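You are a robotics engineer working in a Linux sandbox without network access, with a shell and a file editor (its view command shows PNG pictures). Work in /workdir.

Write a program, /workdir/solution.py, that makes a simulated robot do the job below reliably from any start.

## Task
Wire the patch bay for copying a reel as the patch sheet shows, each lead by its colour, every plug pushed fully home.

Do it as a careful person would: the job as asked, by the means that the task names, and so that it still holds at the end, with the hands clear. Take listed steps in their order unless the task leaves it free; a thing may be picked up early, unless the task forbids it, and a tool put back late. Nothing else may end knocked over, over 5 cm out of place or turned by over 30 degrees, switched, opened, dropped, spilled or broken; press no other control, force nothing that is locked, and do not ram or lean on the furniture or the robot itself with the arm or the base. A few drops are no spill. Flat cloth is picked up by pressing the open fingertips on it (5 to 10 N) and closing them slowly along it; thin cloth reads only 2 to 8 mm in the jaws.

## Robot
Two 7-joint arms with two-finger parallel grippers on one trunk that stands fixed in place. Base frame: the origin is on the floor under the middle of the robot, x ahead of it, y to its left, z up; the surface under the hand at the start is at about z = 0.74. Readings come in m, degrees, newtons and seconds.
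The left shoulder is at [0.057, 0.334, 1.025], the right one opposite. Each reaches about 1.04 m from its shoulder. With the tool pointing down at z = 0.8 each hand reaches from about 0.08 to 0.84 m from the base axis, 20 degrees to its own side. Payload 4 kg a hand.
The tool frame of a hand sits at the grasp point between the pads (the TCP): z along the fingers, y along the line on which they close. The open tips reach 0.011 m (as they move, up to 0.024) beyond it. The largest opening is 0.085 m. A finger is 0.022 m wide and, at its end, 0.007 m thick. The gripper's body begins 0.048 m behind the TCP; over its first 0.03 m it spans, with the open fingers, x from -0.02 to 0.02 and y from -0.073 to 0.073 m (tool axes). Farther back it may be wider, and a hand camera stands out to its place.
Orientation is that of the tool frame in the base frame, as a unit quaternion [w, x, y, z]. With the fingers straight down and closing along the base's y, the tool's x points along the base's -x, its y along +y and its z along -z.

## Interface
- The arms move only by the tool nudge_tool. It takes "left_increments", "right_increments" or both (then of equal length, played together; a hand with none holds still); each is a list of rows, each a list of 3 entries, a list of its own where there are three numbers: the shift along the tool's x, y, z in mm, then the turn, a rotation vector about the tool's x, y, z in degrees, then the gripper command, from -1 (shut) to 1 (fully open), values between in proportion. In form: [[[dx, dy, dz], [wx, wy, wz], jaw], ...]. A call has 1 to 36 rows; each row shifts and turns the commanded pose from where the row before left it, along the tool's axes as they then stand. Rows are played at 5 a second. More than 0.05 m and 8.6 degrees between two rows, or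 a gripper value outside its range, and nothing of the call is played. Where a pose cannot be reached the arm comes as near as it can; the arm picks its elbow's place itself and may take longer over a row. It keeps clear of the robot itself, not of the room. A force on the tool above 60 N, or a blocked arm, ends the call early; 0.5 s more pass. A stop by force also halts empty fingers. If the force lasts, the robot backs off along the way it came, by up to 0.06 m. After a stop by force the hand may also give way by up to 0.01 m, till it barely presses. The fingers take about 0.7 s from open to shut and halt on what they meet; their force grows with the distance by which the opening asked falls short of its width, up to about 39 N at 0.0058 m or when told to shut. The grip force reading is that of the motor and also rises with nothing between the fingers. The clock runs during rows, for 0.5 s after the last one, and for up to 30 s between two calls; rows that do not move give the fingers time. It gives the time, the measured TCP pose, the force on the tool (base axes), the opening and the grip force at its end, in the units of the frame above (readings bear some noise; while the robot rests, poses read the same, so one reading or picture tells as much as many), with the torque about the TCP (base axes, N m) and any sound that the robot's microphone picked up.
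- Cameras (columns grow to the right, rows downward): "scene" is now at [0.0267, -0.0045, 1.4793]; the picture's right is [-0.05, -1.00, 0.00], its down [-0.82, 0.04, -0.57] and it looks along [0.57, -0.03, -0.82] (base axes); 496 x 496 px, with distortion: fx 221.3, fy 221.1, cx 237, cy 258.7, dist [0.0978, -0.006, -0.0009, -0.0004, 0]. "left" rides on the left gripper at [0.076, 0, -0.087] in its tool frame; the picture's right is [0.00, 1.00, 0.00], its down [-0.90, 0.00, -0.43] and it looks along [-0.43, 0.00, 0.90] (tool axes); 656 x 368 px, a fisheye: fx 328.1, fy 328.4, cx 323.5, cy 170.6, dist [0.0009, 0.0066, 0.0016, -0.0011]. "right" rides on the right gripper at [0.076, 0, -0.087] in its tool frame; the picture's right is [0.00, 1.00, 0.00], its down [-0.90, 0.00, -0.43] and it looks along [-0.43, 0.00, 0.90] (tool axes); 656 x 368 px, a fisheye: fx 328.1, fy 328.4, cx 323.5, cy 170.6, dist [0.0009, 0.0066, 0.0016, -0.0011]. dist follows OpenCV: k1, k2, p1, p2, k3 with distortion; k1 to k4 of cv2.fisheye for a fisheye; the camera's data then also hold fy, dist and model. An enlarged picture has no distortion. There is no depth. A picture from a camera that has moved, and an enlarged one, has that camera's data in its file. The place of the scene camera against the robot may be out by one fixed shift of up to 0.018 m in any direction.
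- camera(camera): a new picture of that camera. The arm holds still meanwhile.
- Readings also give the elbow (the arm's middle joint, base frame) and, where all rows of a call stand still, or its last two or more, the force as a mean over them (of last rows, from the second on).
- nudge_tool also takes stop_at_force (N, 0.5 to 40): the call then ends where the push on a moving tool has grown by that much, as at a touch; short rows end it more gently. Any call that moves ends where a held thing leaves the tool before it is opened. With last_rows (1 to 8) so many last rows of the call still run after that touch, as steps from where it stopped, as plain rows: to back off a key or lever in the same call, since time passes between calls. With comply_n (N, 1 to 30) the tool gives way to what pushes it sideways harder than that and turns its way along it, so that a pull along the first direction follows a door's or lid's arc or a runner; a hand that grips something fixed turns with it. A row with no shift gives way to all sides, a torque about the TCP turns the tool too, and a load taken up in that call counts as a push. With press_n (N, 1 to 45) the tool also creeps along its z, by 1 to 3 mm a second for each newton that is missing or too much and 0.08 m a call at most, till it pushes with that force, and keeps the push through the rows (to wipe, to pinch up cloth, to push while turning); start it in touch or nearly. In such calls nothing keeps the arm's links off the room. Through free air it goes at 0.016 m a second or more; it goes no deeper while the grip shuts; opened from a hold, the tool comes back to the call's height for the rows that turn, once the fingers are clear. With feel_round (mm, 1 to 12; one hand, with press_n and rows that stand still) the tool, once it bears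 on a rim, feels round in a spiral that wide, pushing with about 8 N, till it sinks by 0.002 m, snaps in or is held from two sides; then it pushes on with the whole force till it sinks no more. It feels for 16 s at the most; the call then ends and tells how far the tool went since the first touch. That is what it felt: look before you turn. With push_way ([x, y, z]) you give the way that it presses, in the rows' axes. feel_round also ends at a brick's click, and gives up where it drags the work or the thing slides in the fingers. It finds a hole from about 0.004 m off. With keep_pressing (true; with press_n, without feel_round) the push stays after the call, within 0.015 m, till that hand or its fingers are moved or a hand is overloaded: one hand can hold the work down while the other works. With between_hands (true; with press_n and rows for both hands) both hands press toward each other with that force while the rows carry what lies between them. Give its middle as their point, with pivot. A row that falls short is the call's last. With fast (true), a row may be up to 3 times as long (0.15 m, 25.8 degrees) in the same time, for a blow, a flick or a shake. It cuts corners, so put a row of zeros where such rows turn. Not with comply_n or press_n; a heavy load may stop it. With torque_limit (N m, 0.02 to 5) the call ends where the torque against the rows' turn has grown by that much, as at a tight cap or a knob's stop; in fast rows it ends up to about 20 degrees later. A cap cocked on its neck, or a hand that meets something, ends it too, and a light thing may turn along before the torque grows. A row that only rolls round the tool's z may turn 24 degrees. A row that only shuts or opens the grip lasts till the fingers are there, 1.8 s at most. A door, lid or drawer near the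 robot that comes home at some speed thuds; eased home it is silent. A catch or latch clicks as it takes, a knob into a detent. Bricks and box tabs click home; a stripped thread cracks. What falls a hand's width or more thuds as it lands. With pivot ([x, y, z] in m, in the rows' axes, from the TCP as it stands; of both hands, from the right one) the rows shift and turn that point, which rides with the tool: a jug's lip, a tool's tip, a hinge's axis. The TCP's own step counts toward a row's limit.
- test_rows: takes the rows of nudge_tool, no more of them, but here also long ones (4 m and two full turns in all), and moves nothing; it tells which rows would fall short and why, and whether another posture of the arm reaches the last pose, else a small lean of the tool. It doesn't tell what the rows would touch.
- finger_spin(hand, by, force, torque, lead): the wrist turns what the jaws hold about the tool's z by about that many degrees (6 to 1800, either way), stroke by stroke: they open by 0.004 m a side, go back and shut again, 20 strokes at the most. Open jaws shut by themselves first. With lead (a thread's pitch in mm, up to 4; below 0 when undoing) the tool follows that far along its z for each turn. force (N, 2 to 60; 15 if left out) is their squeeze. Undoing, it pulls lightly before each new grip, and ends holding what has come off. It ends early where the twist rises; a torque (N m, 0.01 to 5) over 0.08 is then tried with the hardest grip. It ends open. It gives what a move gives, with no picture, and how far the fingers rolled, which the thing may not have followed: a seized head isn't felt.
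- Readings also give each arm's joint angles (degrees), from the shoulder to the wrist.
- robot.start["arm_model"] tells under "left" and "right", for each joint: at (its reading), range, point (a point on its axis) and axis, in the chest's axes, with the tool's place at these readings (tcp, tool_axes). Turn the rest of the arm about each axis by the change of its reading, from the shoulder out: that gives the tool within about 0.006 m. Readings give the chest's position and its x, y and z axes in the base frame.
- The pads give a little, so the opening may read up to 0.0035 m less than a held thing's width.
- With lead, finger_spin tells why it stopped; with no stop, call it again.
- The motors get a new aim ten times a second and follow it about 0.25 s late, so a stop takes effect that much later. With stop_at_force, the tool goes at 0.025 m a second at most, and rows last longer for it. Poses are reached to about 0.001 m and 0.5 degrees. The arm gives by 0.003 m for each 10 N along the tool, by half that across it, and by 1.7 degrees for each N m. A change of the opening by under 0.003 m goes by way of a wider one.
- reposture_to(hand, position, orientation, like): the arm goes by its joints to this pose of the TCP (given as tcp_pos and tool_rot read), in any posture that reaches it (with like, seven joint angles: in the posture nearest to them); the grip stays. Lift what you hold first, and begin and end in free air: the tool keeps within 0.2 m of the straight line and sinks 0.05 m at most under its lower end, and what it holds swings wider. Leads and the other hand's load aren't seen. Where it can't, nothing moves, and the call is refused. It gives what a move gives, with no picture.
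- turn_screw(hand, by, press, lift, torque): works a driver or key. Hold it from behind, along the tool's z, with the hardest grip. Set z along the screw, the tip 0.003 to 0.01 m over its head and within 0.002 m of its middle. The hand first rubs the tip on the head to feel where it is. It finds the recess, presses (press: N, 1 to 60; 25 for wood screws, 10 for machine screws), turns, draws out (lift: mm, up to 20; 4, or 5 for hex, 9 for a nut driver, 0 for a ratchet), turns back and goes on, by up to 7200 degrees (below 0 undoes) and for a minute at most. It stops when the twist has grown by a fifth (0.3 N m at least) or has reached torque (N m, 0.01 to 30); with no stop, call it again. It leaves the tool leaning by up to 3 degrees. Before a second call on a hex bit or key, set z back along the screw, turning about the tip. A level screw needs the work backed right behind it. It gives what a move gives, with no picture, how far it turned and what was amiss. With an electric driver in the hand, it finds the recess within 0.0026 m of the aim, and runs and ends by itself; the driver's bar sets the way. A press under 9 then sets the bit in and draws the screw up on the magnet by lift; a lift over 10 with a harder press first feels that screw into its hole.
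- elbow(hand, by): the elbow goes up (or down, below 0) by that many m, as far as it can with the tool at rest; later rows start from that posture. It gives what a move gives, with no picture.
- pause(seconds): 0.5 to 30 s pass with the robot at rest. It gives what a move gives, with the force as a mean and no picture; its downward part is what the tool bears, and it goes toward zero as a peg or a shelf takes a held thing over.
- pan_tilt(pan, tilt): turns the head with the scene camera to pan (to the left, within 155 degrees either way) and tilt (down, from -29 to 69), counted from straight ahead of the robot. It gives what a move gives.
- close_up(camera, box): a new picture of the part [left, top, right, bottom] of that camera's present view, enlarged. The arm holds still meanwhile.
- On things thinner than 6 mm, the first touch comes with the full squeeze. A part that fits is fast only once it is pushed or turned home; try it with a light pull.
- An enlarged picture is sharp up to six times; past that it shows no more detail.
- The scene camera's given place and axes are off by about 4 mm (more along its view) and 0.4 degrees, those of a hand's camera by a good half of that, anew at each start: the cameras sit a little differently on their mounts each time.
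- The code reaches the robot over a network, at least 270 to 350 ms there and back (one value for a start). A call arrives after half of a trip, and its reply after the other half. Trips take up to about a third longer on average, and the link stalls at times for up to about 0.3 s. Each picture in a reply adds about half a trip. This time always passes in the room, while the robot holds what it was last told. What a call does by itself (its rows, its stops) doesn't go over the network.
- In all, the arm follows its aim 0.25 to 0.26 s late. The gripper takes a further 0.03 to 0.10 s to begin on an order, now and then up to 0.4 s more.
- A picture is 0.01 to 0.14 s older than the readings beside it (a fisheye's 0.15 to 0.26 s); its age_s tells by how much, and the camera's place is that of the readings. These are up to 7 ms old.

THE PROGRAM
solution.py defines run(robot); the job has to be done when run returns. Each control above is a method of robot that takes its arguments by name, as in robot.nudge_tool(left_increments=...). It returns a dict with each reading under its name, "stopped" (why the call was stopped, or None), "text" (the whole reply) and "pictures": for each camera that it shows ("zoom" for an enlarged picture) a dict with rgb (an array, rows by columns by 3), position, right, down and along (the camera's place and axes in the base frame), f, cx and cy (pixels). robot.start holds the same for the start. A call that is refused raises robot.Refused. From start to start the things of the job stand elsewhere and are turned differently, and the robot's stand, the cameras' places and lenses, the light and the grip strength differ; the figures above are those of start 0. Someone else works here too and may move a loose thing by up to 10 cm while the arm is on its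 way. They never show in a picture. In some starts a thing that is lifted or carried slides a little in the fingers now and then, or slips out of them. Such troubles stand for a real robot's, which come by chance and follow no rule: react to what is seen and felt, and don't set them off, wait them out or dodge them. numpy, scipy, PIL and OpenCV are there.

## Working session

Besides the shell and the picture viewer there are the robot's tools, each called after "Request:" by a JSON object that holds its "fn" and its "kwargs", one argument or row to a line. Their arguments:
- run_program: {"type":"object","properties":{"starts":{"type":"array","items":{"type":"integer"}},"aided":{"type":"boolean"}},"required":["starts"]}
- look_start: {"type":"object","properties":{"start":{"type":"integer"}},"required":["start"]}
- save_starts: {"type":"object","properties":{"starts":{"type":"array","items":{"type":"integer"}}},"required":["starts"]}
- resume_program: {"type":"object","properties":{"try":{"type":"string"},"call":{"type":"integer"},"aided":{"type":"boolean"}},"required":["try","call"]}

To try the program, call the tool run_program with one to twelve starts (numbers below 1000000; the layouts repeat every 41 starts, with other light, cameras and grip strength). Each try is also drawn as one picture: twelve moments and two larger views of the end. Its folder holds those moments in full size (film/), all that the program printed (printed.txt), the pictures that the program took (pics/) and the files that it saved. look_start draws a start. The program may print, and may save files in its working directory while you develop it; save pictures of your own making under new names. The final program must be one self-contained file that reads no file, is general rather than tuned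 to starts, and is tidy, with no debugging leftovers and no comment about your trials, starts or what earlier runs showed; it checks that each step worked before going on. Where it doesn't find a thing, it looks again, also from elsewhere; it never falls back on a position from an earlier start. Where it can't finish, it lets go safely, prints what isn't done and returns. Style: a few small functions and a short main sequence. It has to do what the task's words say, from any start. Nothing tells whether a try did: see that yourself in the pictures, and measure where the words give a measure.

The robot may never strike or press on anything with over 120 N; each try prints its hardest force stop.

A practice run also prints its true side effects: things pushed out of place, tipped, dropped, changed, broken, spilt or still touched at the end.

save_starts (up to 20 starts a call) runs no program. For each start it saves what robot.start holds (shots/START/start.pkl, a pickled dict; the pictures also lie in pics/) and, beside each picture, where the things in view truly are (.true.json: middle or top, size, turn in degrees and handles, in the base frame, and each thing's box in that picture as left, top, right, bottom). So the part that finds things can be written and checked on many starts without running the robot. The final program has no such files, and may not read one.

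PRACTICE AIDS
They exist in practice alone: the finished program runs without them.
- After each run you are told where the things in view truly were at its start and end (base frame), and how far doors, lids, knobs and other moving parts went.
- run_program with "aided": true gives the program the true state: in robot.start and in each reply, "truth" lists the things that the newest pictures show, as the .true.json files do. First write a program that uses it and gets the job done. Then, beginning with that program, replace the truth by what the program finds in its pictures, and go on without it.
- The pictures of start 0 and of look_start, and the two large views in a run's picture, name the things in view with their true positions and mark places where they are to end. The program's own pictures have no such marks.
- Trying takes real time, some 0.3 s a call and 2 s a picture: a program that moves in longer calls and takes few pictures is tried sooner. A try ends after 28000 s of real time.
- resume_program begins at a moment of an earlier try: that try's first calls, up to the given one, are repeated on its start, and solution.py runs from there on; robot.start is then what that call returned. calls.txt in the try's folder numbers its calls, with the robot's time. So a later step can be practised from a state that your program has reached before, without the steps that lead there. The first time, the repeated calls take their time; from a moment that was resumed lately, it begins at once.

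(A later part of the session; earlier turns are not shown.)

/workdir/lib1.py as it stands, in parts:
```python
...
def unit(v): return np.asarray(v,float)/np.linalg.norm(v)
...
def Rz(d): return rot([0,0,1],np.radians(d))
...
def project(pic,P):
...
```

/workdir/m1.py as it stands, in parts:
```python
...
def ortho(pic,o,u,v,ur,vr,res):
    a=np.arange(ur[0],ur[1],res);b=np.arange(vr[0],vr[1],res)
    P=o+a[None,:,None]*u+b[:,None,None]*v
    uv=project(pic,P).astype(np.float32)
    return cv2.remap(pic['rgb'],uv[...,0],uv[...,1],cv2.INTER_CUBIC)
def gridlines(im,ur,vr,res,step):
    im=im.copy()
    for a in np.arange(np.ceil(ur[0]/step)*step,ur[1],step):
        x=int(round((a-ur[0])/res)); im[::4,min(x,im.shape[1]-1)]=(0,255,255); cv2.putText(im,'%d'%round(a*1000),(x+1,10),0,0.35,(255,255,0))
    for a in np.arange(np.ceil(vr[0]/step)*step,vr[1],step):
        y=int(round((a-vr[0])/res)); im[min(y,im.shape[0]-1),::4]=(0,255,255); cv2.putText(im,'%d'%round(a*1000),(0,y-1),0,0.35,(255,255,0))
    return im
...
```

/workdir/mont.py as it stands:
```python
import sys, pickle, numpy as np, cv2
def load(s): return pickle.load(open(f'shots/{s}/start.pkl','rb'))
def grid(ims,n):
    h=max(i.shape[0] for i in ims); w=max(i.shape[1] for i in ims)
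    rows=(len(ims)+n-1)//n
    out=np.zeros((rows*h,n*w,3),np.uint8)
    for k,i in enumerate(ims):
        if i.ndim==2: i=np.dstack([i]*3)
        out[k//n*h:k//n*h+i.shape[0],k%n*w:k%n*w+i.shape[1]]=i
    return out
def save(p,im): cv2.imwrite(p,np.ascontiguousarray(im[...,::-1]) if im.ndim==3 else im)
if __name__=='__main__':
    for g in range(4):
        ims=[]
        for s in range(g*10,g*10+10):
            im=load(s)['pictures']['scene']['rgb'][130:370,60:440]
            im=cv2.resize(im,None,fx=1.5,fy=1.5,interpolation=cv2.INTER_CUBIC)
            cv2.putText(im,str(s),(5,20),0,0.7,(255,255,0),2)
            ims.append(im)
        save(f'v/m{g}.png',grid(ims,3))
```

View /workdir/v/a.png

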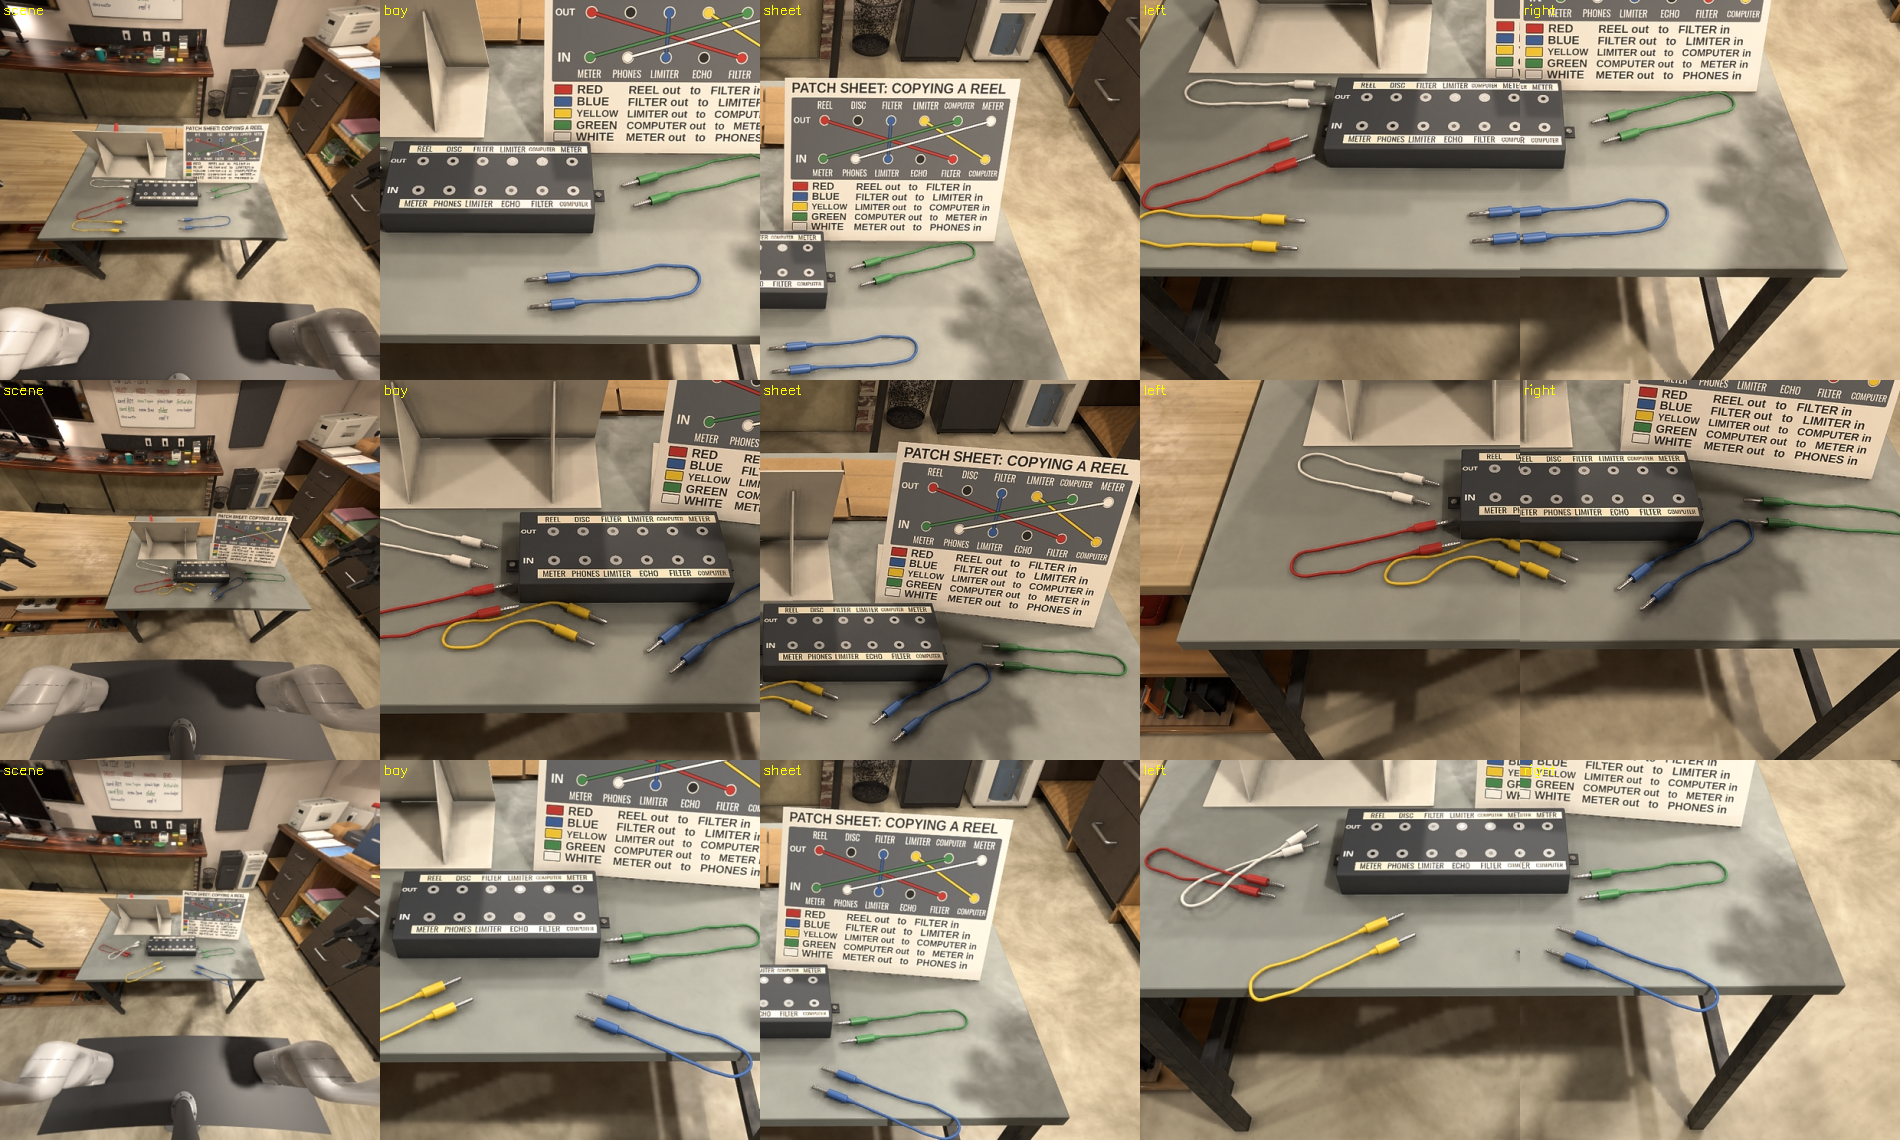

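```bash
cd /workdir; cat > m3.py <<'E'
from m1 import *
from scipy.optimize import least_squares
L=lambda s,n: pickle.load(open(f'runs/012_start{s}/{n}.pkl','rb'))
k=496/380
C={1:[(784,78),(1021,79),(994,240),(786,239)],14:[(783,807),(1013,819),(980,980),(786,964)],4:[(899,442),(1143,461),(1094,628),(877,598)]}
org={1:(760,0),4:(760,380),14:(760,760)}
for s in (1,14,4):
    z=L(s,'sheet');uv=(np.array(C[s])-org[s])*k
    def P(x):
        u=Rz(x[2])@[0,-1,0];v=Rz(x[2])@[np.sin(x[3]),0,np.cos(x[3])];o=np.array([x[0],x[1],0.741])
        return o,u,v,np.array([o-.21*u+x[4]*v,o+.21*u+x[4]*v,o+.21*u,o-.21*u])
    r=least_squares(lambda x:(project(z,P(x)[3])-uv).ravel(),[.75,-.3,0,.3,.28]);print(r.x,abs(r.fun).max())
    if s==1:
        o,u,v,_=P(r.x);ur=(-.23,.23);vr=(-.31,.01)
        save('v/a.png',gridlines(ortho(z,o,u,-v,ur,vr,.0005),ur,vr,.0005,.02))
E
python3 m3.py
```

```text
[ 0.72724937 -0.21708541 -0.26732317  0.57009745  0.2915346 ] 4.87888423628209
[ 0.80486806 -0.2061975  -5.07907384  0.55779706  0.2977376 ] 9.945992637403208
[ 0.74542014 -0.40158524 -9.92579157  0.59322098  0.29647261] 2.2218871368913824
```

View /workdir/v/a.png

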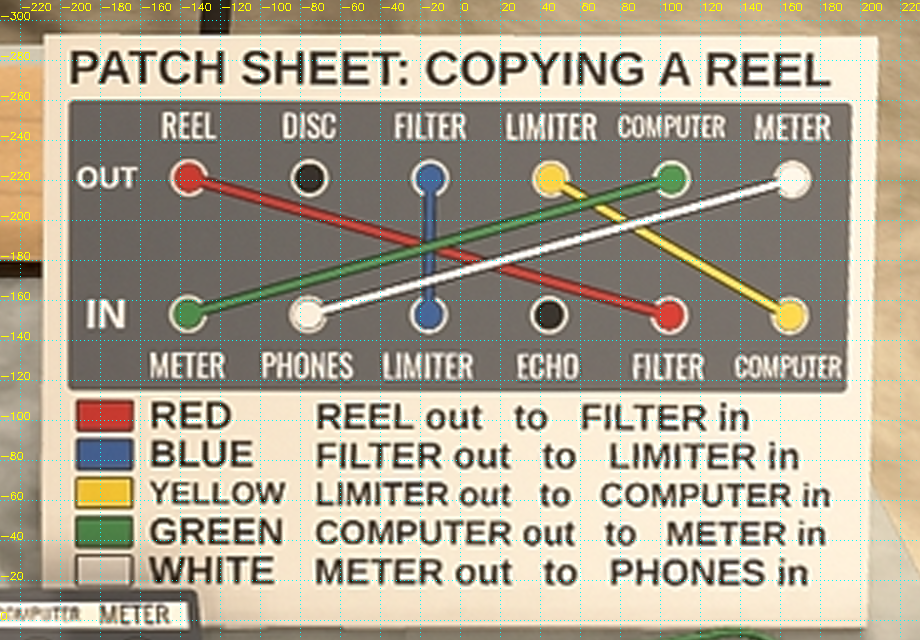

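```bash
cd /workdir; cat > m4.py <<'E'
from lib1 import *
names=['red','blue','yellow','green','white']
D={n:[] for n in names+['table']}
for s in range(40):
    st=pickle.load(open(f'shots/{s}/start.pkl','rb'))
    for cam in ('left','right'):
        T=json.load(open(f'shots/{s}/pics/000_scene.true.json'))['things']
        P=[np.array(t['centre']) for t in T if t['name']=='jack plug'];Ld=[np.array(t['centre']) for t in T if t['name']=='patch lead']
        pic=st['pictures'][cam];im=pic['rgb'].astype(float)+4
        for i,p in enumerate(P):
            d=unit((P[i//2*2]+P[i//2*2+1])/2-Ld[i//2]);c=p-0.009*d
            uv=project(pic,c)
            if not(20<uv[0]<630 and 10<uv[1]<200) or np.linalg.norm(c-pic['position'])>0.45: continue
            u,v=np.round(uv).astype(int);win=im[max(0,v-40):v+40,max(0,u-40):u+40].reshape(-1,3);tb=np.median(win,0)
            w=im[v-4:v+5,u-4:u+5].reshape(-1,3)/tb;l=np.log(w);k=np.argsort(-np.linalg.norm(l-l.mean(1,keepdims=True),axis=1) if i<8 else -l.mean(1))[:15]
            D[names[i//2]].append(np.median(l[k],0));D['table'].append(np.log(tb))
for n,a in D.items():
    a=np.array(a);f=np.c_[a[:,0]-a[:,1],a[:,2]-a[:,1],a.mean(1)]
    print(n,len(a),'r-g,b-g,lum: 5%',np.percentile(f,5,0).round(2),'50%',np.percentile(f,50,0).round(2),'95%',np.percentile(f,95,0).round(2))
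E
python3 m4.py
```

```text
red 47 r-g,b-g,lum: 5% [ 0.96 -0.18 -0.9 ] 50% [ 1.11 -0.09 -0.58] 95% [ 1.2  -0.05 -0.36]
blue 59 r-g,b-g,lum: 5% [-0.43  0.37 -0.61] 50% [-0.37  0.44 -0.38] 95% [-0.31  0.49 -0.12]
yellow 59 r-g,b-g,lum: 5% [ 0.13 -1.25 -0.3 ] 50% [ 0.18 -1.05  0.01] 95% [ 0.2  -0.78  0.22]
green 25 r-g,b-g,lum: 5% [-0.57 -0.45 -0.63] 50% [-0.52 -0.41 -0.43] 95% [-0.46 -0.35 -0.24]
white 12 r-g,b-g,lum: 5% [-0.08  0.    0.55] 50% [0.01 0.03 0.65] 95% [0.04 0.11 0.8 ]
table 202 r-g,b-g,lum: 5% [-0.03 -0.26  4.25] 50% [ 0.05 -0.13  4.76] 95% [ 0.15 -0.01  5.1 ]
```

```bash
cd /workdir; mkdir -p src; cat > src/a_head.py <<'E'
"""Wire the patch bay as the patch sheet shows.

Each plug is gripped where it lies with the hand at a slant, stood upright and pushed
into its socket until it snaps. Lengths are in metres and angles in degrees.
"""
from collections import namedtuple

import cv2
import numpy as np
from scipy.ndimage import map_coordinates
from scipy.optimize import least_squares, minimize
from scipy.spatial.transform import Rotation

TABLE_Z = 0.74
UP = np.array([0.0, 0.0, 1.0])

# The bay: its height, the spacing of its sockets, and the radius of the ring round each.
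BAY_HEIGHT, COLUMN_GAP, ROW_GAP, RING = 0.05, 0.047, 0.060, 0.009
SOCKETS = np.array([[(0.5 - row) * ROW_GAP, (2.5 - column) * COLUMN_GAP, 0.0]
                    for row in range(2) for column in range(6)])
BAY_OUTLINE = ((-0.075, 0.075), (-0.150, 0.168))

# A plug: the lengths of its pin, barrel and strain relief, and its radii.
PIN, BARREL, RELIEF = 0.030, 0.034, 0.012
PIN_RADIUS, BARREL_RADIUS, CORD_RADIUS = 0.0031, 0.0075, 0.0023

# The sheet: its size and lean, and its diagram's width and lower and upper edge.
SHEET_WIDTH, SHEET_HEIGHT, SHEET_LEAN = 0.42, 0.297, 30.0
DIAGRAM = (0.395, 0.116, 0.262)

# Each lead's log(red/green) and log(blue/green) against the grey of the table.
HUES = {"red": (1.1, -0.1), "blue": (-0.37, 0.44), "yellow": (0.18, -1.0),
        "green": (-0.52, -0.41), "white": (0.0, 0.0)}

Plug = namedtuple("Plug", "centre heading dip score")


class Trouble(Exception):
    """A step did not work out."""


def turn_z(angle):
    c, s = np.cos(np.radians(angle)), np.sin(np.radians(angle))
    return np.array([[c, -s, 0.0], [s, c, 0.0], [0.0, 0.0, 1.0]])


def direction(heading, dip=0.0):
    """The unit vector at a heading about z, pointing below the horizontal by dip."""
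    h, d = np.broadcast_arrays(np.radians(heading), np.radians(dip))
    return np.stack([np.cos(h) * np.cos(d), np.sin(h) * np.cos(d), -np.sin(d)], axis=-1)


def tool_axes(heading, dip):
    """The tool pointing along direction(heading, dip) with its jaws level; the camera
    is on top at dip 0 and on the side of the heading at dip 90."""
    x, z = direction(heading, dip - 90), direction(heading, dip)
    return np.column_stack([x, np.cross(z, x), z])


def wrap(angle):
    return (angle + 180) % 360 - 180


def unit(vector):
    return vector / np.maximum(np.linalg.norm(vector, axis=-1, keepdims=True), 1e-9)


class Place:
    """Where an upright thing stands and how it is turned."""

    def __init__(self, x, y, z, turn):
        self.origin, self.turn, self.axes = np.array([x, y, z]), turn, turn_z(turn)

    def to_base(self, points):
        return self.origin + np.asarray(points) @ self.axes.T

    def to_own(self, points):
        return (np.asarray(points) - self.origin) @ self.axes


E
cat > src/b_vision.py <<'E'
# ---------------------------------------------------------------- pictures

class View:
    """An enlarged picture and the pose of its camera, corrected by a small shift and turn."""

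    def __init__(self, picture, correction=np.zeros(6), grey=np.zeros(2)):
        self.picture, self.grey = picture, grey
        axes = np.column_stack([picture[k] for k in ("right", "down", "along")])
        self.position = picture["position"] + axes @ correction[:3]
        self.axes = axes @ Rotation.from_rotvec(correction[3:]).as_matrix()
        self.f, self.middle = picture["f"], np.array([picture["cx"], picture["cy"]])

    def project(self, points):
        seen = (points - self.position) @ self.axes
        return self.middle + self.f * seen[..., :2] / np.maximum(seen[..., 2:], 1e-3)

    def at_height(self, pixel, z):
        ray = self.axes @ np.append((pixel - self.middle) / self.f, 1.0)
        return self.position + np.multiply.outer((z - self.position[2]) / ray[2], ray)

    def sample(self, image, points, outside=0.0):
        pixels = self.project(points)
        return map_coordinates(image, [pixels[..., 1], pixels[..., 0]], order=1, cval=outside)

    def tones(self, blur=0.8):
        """Log brightness and hue of each pixel."""
        rgb = cv2.GaussianBlur(self.picture["rgb"].astype(np.float32), (0, 0), blur)
        log = np.log(rgb + 4)
        return log.mean(axis=2), log[..., [0, 2]] - log[..., [1]] - self.grey

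    def likeness(self, colour, distance):
        """How much each pixel looks like the lead of that colour, from 0 to 1."""
        brightness, hue = self.tones()
        if colour != "white":
            return hue_likeness(hue, colour)
        size = int(0.026 * self.f / distance) | 1
        disc = cv2.getStructuringElement(cv2.MORPH_ELLIPSE, (size, size))
        rise = brightness - cv2.morphologyEx(brightness, cv2.MORPH_OPEN, disc)
        plain = np.clip(2.5 - np.linalg.norm(hue, axis=2) / 0.16, 0, 1)
        return np.clip(rise / 0.3 - 0.35, 0, 1) * plain


def hue_likeness(hue, colour):
    x, y = np.array(HUES[colour]) / np.sum(np.square(HUES[colour]))
    along, across = hue @ [x, y], np.abs(hue @ [y, -x])
    return np.clip(2.2 * (np.minimum(along, 1.5) - 1.2 * across) - 0.5, 0, 1)


# ---------------------------------------------------------------- the bay

def find_bay(view, around, reach):
    """The place whose twelve socket rings fit the picture best, or None."""
    step = 0.001
    offsets = np.arange(-reach, reach, step)
    plane = around + np.stack(np.broadcast_arrays(offsets[:, None], offsets, 0), axis=-1)
    flat = view.sample(view.tones()[0], plane, outside=5.0).astype(np.float32)
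    radius = np.hypot(*np.mgrid[-16:17, -16:17]) * step
    ring, angle = (radius > 0.005) & (radius < 0.008), np.arctan2(*np.mgrid[-16:17, -16:17])
    contrasts = []
    for quarter in range(4):
        around_ring = ((radius > 0.0105) & (radius < 0.014)
                       & (np.cos(angle - quarter * np.pi / 2) > 0.7))
        contrasts.append(cv2.filter2D(flat, -1, ring / ring.sum() - around_ring / around_ring.sum()))
    ringlike = np.pad(np.clip(np.min(contrasts, axis=0), 0, 0.4), 140)
    n, best = len(offsets), (0.0, None)
    for turn in range(-40, 41):
        shifts = np.round(SOCKETS @ turn_z(turn).T / step).astype(int) + 140
        fit = sum(ringlike[i:i + n, j:j + n] for i, j, _ in shifts) / len(shifts)
        i, j = np.unravel_index(fit.argmax(), fit.shape)
        if fit[i, j] > best[0]:
            best = fit[i, j], Place(*plane[i, j], turn)
    return best[1] if best[0] > 0.2 else None


def ring_pixel(view, brightness, centre):
    """The pixel at the middle of the socket ring near that point, or None."""
    spokes = direction(np.arange(0, 360, 7.5))
    terms = np.column_stack([spokes[:, :2], np.ones(len(spokes))])
    for span in (0.004, 0.002, 0.001):
        radii = RING + np.linspace(-span, span, 41)
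        profiles = view.sample(brightness, centre + spokes[:, None] * radii[:, None], np.nan)
        if np.isnan(profiles).any():
            return None
        fall = -np.gradient(profiles, axis=1)
        weights = np.clip(fall - 0.5 * fall.max(axis=1, keepdims=True), 0, None) + 1e-9
        edge = weights @ radii / weights.sum(axis=1)
        good = np.ones(len(spokes), bool)
        for _ in range(4):
            circle = np.linalg.lstsq(terms[good], edge[good], rcond=None)[0]
            misfit = np.abs(terms @ circle - edge)
            good = misfit <= max(2.5 * np.median(misfit), 5e-5)
        centre = centre + [circle[0], circle[1], 0.0]
    if np.median(misfit) > 1.2e-4 or abs(circle[2] - RING) > 8e-4:
        return None
    return view.project(centre)


def ring_pixels(view, bay):
    """{socket number: pixel} for the rings that the picture shows."""
    brightness = np.exp(view.tones()[0])
    found = {k: ring_pixel(view, brightness, p) for k, p in enumerate(bay.to_base(SOCKETS))}
    return {k: pixel for k, pixel in found.items() if pixel is not None}


def fit_bay_and_camera(sightings, bay, spread):
    """The bay's place and the camera's correction that explain (picture, ring pixels) pairs.

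    spread tells how far each of the ten unknowns may be from its first guess."""
    guess = np.r_[bay.origin, bay.turn, np.zeros(6)]

    def misfit(x):
        sockets = Place(*x[:4]).to_base(SOCKETS)
        parts = [View(picture, x[4:]).project(sockets[list(rings)]) - list(rings.values())
                 for picture, rings in sightings if rings]
        return np.r_[np.concatenate(parts).ravel() / 0.3, (x - guess) / spread]

    x = least_squares(misfit, guess, loss="soft_l1", x_scale=spread).x
    return Place(*x[:4]), x[4:]


# ---------------------------------------------------------------- the sheet

def on_sheet(sheet, right, up):
    """Points of the sheet's face, measured from the middle of its lower edge."""
    lean = np.radians(SHEET_LEAN)
    right, up = np.broadcast_arrays(right, up)
    return sheet.to_base(np.stack([up * np.sin(lean), -right, up * np.cos(lean)], axis=-1))


def dark_quadrangles(view):
    """Corners (clockwise from the upper left) of large dark patches with a bright border."""
    brightness = view.tones()[0]
    paper = cv2.blur(cv2.dilate(brightness, np.ones((21, 21))), (15, 15))
    masks = [brightness < level for level in np.arange(5.3, 3.6, -0.12)]
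    for mask in masks + [brightness < paper - drop for drop in (0.3, 0.5)]:
        mask = cv2.morphologyEx(mask.astype(np.uint8), cv2.MORPH_OPEN, np.ones((3, 3)))
        for outline in cv2.findContours(mask, cv2.RETR_LIST, cv2.CHAIN_APPROX_SIMPLE)[0]:
            if cv2.contourArea(outline) > 0.03 * mask.size:
                hull = cv2.convexHull(outline)
                corners = cv2.approxPolyDP(hull, 0.02 * cv2.arcLength(hull, True), True)[:, 0]
                if len(corners) == 4:
                    yield np.roll(corners, -corners.sum(axis=1).argmin(), axis=0).astype(np.float32)


def dot_colours(view, corners):
    """The colour of each of the diagram's twelve dots; None for an empty one."""
    brightness, hue = view.tones()
    warp = cv2.getPerspectiveTransform(np.float32([[0, 0], [1, 0], [1, 1], [0, 1]]), corners)
    dots = np.float32([[0.154 * (column + 1), row] for row in (0.264, 0.736) for column in range(6)])
    pixels = np.round(cv2.perspectiveTransform(dots[None], warp)[0]).astype(int)
    panels = np.round(cv2.perspectiveTransform(dots[None] + np.float32([0.077, 0]), warp)[0])
    panel = np.median([brightness[int(v), int(u)] for u, v in panels[[0, 1, 2, 3, 4, 6, 7, 8, 9, 10]]])
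    colours = []
    for u, v in pixels:
        patch = np.s_[v - 1:v + 2, u - 1:u + 2]
        likeness = {c: hue_likeness(hue[patch], c).mean() for c in HUES if c != "white"}
        likeness["white"] = 0.3 * (brightness[patch].mean() > panel + 0.15)
        colour = max(likeness, key=likeness.get)
        colours.append(colour if likeness[colour] > 0.25 else None)
    return colours


def read_sheet(view):
    """The sheet's place and {colour: (out socket, in socket)}, or None."""
    width, low, high = DIAGRAM
    right, up = np.array([-1, 1, 1, -1]) * width / 2, np.array([high, high, low, low])
    for corners in dark_quadrangles(view):
        guess = np.r_[view.at_height(corners.mean(axis=0), TABLE_Z + 0.16)[:2] - [0.1, 0], TABLE_Z, 0]
        fit = least_squares(lambda x: np.r_[(view.project(on_sheet(Place(*x), right, up)) - corners).ravel(),
                                            (x[2] - TABLE_Z) / 0.001], guess)
        if np.abs(fit.fun).max() < 8:
            colours = dot_colours(view, corners)
            if all(colours[:6].count(c) == 1 and colours[6:].count(c) == 1 for c in HUES):
                return Place(*fit.x), {c: (colours.index(c), colours.index(c, 6)) for c in HUES}
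    return None


# ---------------------------------------------------------------- loose plugs

def plug_pattern(white):
    """Points round a plug as (along, across, end, weight), with weights above zero where
    its colour belongs. Points at an end move outward when the plug is seen aslant."""
    half, side = BARREL / 2, BARREL_RADIUS
    groups = [
        (0.45, [(a, b, 0) for a in np.linspace(-0.012, 0.012, 5) for b in (0.002 - side, 0, side - 0.002)]),
        (0.25, [(e * (half - 0.002), b, e) for e in (-1, 1) for b in (-0.005, 0.005)]),
        (0.30, [(-half - a, 0, 0) for a in (0.006, 0.010, 0.015, 0.020)]),
        (-0.60, [(a, e * (side + 0.002), 0) for a in np.linspace(-0.012, 0.012, 4) for e in (-1, 1)]),
        (-0.30, [(-half - a, b, -1) for a in (0.003, 0.008) for b in (-0.0062, 0.0062)]),
        (-0.30, [(half + a, b, 1) for a in (0.002, 0.007) for b in (-0.0052, 0.0052)]),
        (-0.15, [(half + PIN + a, 0, 0) for a in (0.004, 0.009)] if white
         else [(half + a, 0, 1) for a in (0.005, 0.012, 0.020)]),
    ]
    if white:
        groups.append((0.0, [(0, 0, 0)]))
    return np.array([(*point, weight / len(points)) for weight, points in groups for point in points]).T


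def plug_scores(sights, pattern, centres, axes):
    """How well plugs at those centres and along those axes fit (view, likeness) pairs."""
    along, across, end, weight = pattern
    total = 0.0
    for view, likeness in sights:
        ray = unit(centres - view.position)
        side = np.cross(axes, ray)
        slant = np.abs(np.sum(axes * ray, axis=-1)) / np.maximum(np.linalg.norm(side, axis=-1), 0.4)
        bulge = end * np.sqrt(np.maximum(BARREL_RADIUS ** 2 - across ** 2, 0)) * slant[..., None]
        points = (centres[..., None, :] + (along + bulge)[..., None] * axes[..., None, :]
                  + across[:, None] * unit(side)[..., None, :])
        total = total + view.sample(likeness, points) @ weight
    return total / len(sights)


def thick_spots(view, likeness, distance):
    """Pixels in the middle of patches about as thick as a barrel."""
    radius = BARREL_RADIUS * view.f / distance
    mask = cv2.morphologyEx((likeness > 0.4).astype(np.uint8), cv2.MORPH_CLOSE, np.ones((3, 3)))
    depth = cv2.GaussianBlur(cv2.distanceTransform(mask, cv2.DIST_L2, 5), (0, 0), 0.6 * radius)
    size = int(2 * radius) | 1
    peaks = (depth >= cv2.dilate(depth, np.ones((size, size)))) & (depth > 0.3 * radius) & (depth < 1.3 * radius)
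    return np.argwhere(peaks)[:, ::-1].astype(float)


def find_plugs(views, colour, table):
    """The plugs of that colour, best first. One view finds those that lie on the table;
    two or more also find those that lie higher or lean."""
    level = table + BARREL_RADIUS
    distances = [np.linalg.norm(v.at_height(np.array(v.picture["rgb"].shape[:2]) / 2, level) - v.position)
                 for v in views]
    likenesses = [v.likeness(colour, d) for v, d in zip(views, distances)]
    sights = [(v, cv2.GaussianBlur(m, (0, 0), 0.0008 * v.f / d))
              for v, m, d in zip(views, likenesses, distances)]
    pattern, free = plug_pattern(colour == "white"), len(views) > 1
    heights = level + (np.arange(0, 0.11, 0.004) if free else np.zeros(1))
    headings, dips = np.meshgrid(np.arange(-180, 180, 12.0), [-25, 0, 25, 50, 75] if free else [0])
    axes = direction(headings.ravel(), dips.ravel())

    def misfit(x):
        centre = np.array([x[0], x[1], x[3] if free else level * 1000]) / 1000
        return -plug_scores(sights, pattern, centre, direction(x[2], x[4] if free else 0))

    plugs = []
    for pixel in thick_spots(views[0], likenesses[0], distances[0]):
        centres = views[0].at_height(pixel, heights)[:, None, None]
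        centres = centres + np.array([-0.006, 0, 0.006])[:, None, None] * axes
        scores = plug_scores(sights, pattern, centres, np.broadcast_to(axes, centres.shape))
        i, j, k = np.unravel_index(scores.argmax(), scores.shape)
        if scores[i, j, k] < 0.3:
            continue
        x, y, z = centres[i, j, k] * 1000
        guess = np.array([x, y, headings.flat[k], z, dips.flat[k]])[:5 if free else 3]
        simplex = np.vstack([guess, guess + np.diag([2, 2, 5, 3, 10][:len(guess)])])
        fit = minimize(misfit, guess, method="Nelder-Mead",
                       options={"initial_simplex": simplex, "xatol": 0.1, "fatol": 1e-3})
        x, y, heading, z, dip = fit.x if free else (*fit.x, level * 1000, 0.0)
        plugs.append(Plug(np.array([x, y, z]) / 1000, wrap(heading), dip, -fit.fun))
    return distinct([plug for plug in plugs if plug.score > 0.5])


def distinct(plugs):
    """The plugs, best first, without second sightings of the same one."""
    kept = []
    for plug in sorted(plugs, key=lambda plug: -plug.score):
        if all(np.linalg.norm(plug.centre - other.centre) > 0.013 for other in kept):
            kept.append(plug)
    return kept


E
cat > t1.py <<'E'
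import pickle,time,json,sys,glob
exec(open('src/a_head.py').read()+open('src/b_vision.py').read())
np.set_printoptions(suppress=True,linewidth=200,precision=4)
for d in sorted(glob.glob('runs/012_start*')):
    L=lambda n: pickle.load(open(f'{d}/{n}.pkl','rb')); t=time.time()
    v=View(L('bay'));bay=find_bay(v,np.array([0.6,-0.05,0.79]),0.3)
    r=ring_pixels(v,bay)
    grey=np.median(v.tones()[1].reshape(-1,2),0)
    b2,c=fit_bay_and_camera([(v.picture,r)],bay,np.r_[.05,.05,1e-4,10,[1e-5]*6])
    print(d,bay.origin,bay.turn,len(r),b2.origin,b2.turn,grey,time.time()-t)
    sh=read_sheet(View(L('sheet'),grey=grey));print(sh and (sh[0].origin,sh[0].turn,sh[1]),time.time()-t)
    T=np.array([t['centre'] for t in json.load(open(f'shots/{d[14:]}/pics/000_scene.true.json'))['things'] if t['name']=='jack plug'])
    for i,col in enumerate(HUES):
        P=distinct(sum([find_plugs([View(L(n),grey=grey)],col,.74) for n in('left','right','bay')],[]))
        print(col,[(round(p.score,2),int(1000*np.linalg.norm(T[2*i:2*i+2]-p.centre-0.009*direction(p.heading),axis=1).min()),int(p.heading)) for p in P],round(time.time()-t,1))
E
python3 t1.py
```

```text
runs/012_start1 [0.632 0.063 0.79 ] 0 12 [0.6325 0.0633 0.79  ] -0.4447501509718739 [ 0.0564 -0.12  ] 0.3721320629119873
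(array([ 0.7307, -0.2169,  0.7372]), np.float64(0.2584054994390432), {'red': (0, 10), 'blue': (2, 8), 'yellow': (3, 11), 'green': (4, 6), 'white': (5, 7)}) 0.40700197219848633
red [(np.float64(0.95), 19, -64), (np.float64(0.94), 20, -64), (np.float64(0.63), 768, -116), (np.float64(0.62), 638, 61), (np.float64(0.52), 436, -92)] 0.6
blue [(np.float64(0.88), 18, 96), (np.float64(0.85), 19, 95), (np.float64(0.62), 666, -9)] 0.8
yellow [(np.float64(0.94), 14, -93), (np.float64(0.93), 16, -92), (np.float64(0.5), 470, -93)] 0.9
green [(np.float64(0.85), 24, 108), (np.float64(0.84), 24, 108), (np.float64(0.62), 292, 113), (np.float64(0.58), 495, -66)] 1.1
white [(np.float64(0.74), 128, 84), (np.float64(0.74), 377, -85), (np.float64(0.71), 85, 97), (np.float64(0.69), 556, 0), (np.float64(0.68), 21, -92), (np.float64(0.65), 361, -97), (np.float64(0.62), 578, 179), (np.float64(0.61), 362, -99), (np.float64(0.6), 359, 2), (np.float64(0.57), 502, -89), (np.float64(0.57), 304, 82), (np.float64(0.56), 322, 97), (np.float64(0.55), 767, -86), (np.float64(0.55), 728, 94), (np.float64(0.54), 494, -104), (np.float64(0.54), 100, 81), (np.float64(0.53), 390, 174), (np.float64(0.53), 309, 173)] 2.2
runs/012_start14 [0.699 0.053 0.79 ] 0 12 [0.6999 0.054  0.79  ] 0.36430731075933365 [ 0.0279 -0.0945] 0.39163661003112793
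(array([ 0.8102, -0.2005,  0.7401]), np.float64(-5.597562903197379), {'red': (0, 10), 'blue': (2, 8), 'yellow': (3, 11), 'green': (4, 6), 'white': (5, 7)}) 0.42828798294067383
red [(np.float64(0.79), 11, -106), (np.float64(0.76), 11, -106), (np.float64(0.51), 505, 88)] 0.5
blue [(np.float64(0.92), 4, 64), (np.float64(0.91), 4, 65)] 0.7
yellow [(np.float64(0.93), 8, -61), (np.float64(0.89), 7, -61), (np.float64(0.67), 197, 99)] 0.8
green [(np.float64(0.86), 4, 99), (np.float64(0.85), 5, 99)] 1.0
white [(np.float64(0.74), 348, 88), (np.float64(0.73), 125, 98), (np.float64(0.73), 123, 84), (np.float64(0.71), 641, -104), (np.float64(0.7), 554, 0), (np.float64(0.67), 14, 117), (np.float64(0.67), 400, -84), (np.float64(0.65), 603, 79), (np.float64(0.65), 403, -97), (np.float64(0.63), 376, -82), (np.float64(0.62), 57, 8), (np.float64(0.57), 344, 175), (np.float64(0.57), 438, -112), (np.float64(0.55), 537, -85), (np.float64(0.55), 483, 82), (np.float64(0.55), 333, 80), (np.float64(0.54), 566, 2), (np.float64(0.54), 104, -99), (np.float64(0.54), 606, 176), (np.float64(0.54), 589, -179), (np.float64(0.53), 386, -96), (np.float64(0.53), 349, -99), (np.float64(0.51), 371, 165), (np.float64(0.51), 576, 101), (np.float64(0.5), 349, 99)] 2.2
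runs/012_start4 [ 0.649 -0.14   0.79 ] 0 12 [ 0.6506 -0.14    0.79  ] 0.36806672605103447 [ 0.0825 -0.1525] 0.38115859031677246
(array([ 0.746 , -0.4016,  0.7404]), np.float64(-8.665723811975097), {'red': (0, 10), 'blue': (2, 8), 'yellow': (3, 11), 'green': (4, 6), 'white': (5, 7)}) 0.42482447624206543
red [(np.float64(0.94), 5, -74), (np.float64(0.93), 3, -74)] 0.5
blue [(np.float64(0.89), 1, 129), (np.float64(0.85), 2, 129)] 0.7
yellow [(np.float64(0.94), 3, -116), (np.float64(0.9), 3, -117)] 0.8
green [(np.float64(0.81), 2, 85), (np.float64(0.8), 2, 85), (np.float64(0.57), 366, 105)] 0.9
white [(np.float64(0.81), 4, -107), (np.float64(0.79), 5, -108), (np.float64(0.74), 173, -95), (np.float64(0.74), 125, 84), (np.float64(0.72), 398, -82), (np.float64(0.72), 118, 98), (np.float64(0.72), 143, 84), (np.float64(0.69), 458, 4), (np.float64(0.65), 131, 95), (np.float64(0.62), 565, -104), (np.float64(0.59), 418, 22), (np.float64(0.58), 481, 175), (np.float64(0.56), 128, -90), (np.float64(0.55), 175, -99), (np.float64(0.55), 390, -82), (np.float64(0.51), 775, 96), (np.float64(0.51), 821, -89), (np.float64(0.51), 495, -175), (np.float64(0.51), 332, -91), (np.float64(0.51), 339, 90)] 2.1
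```

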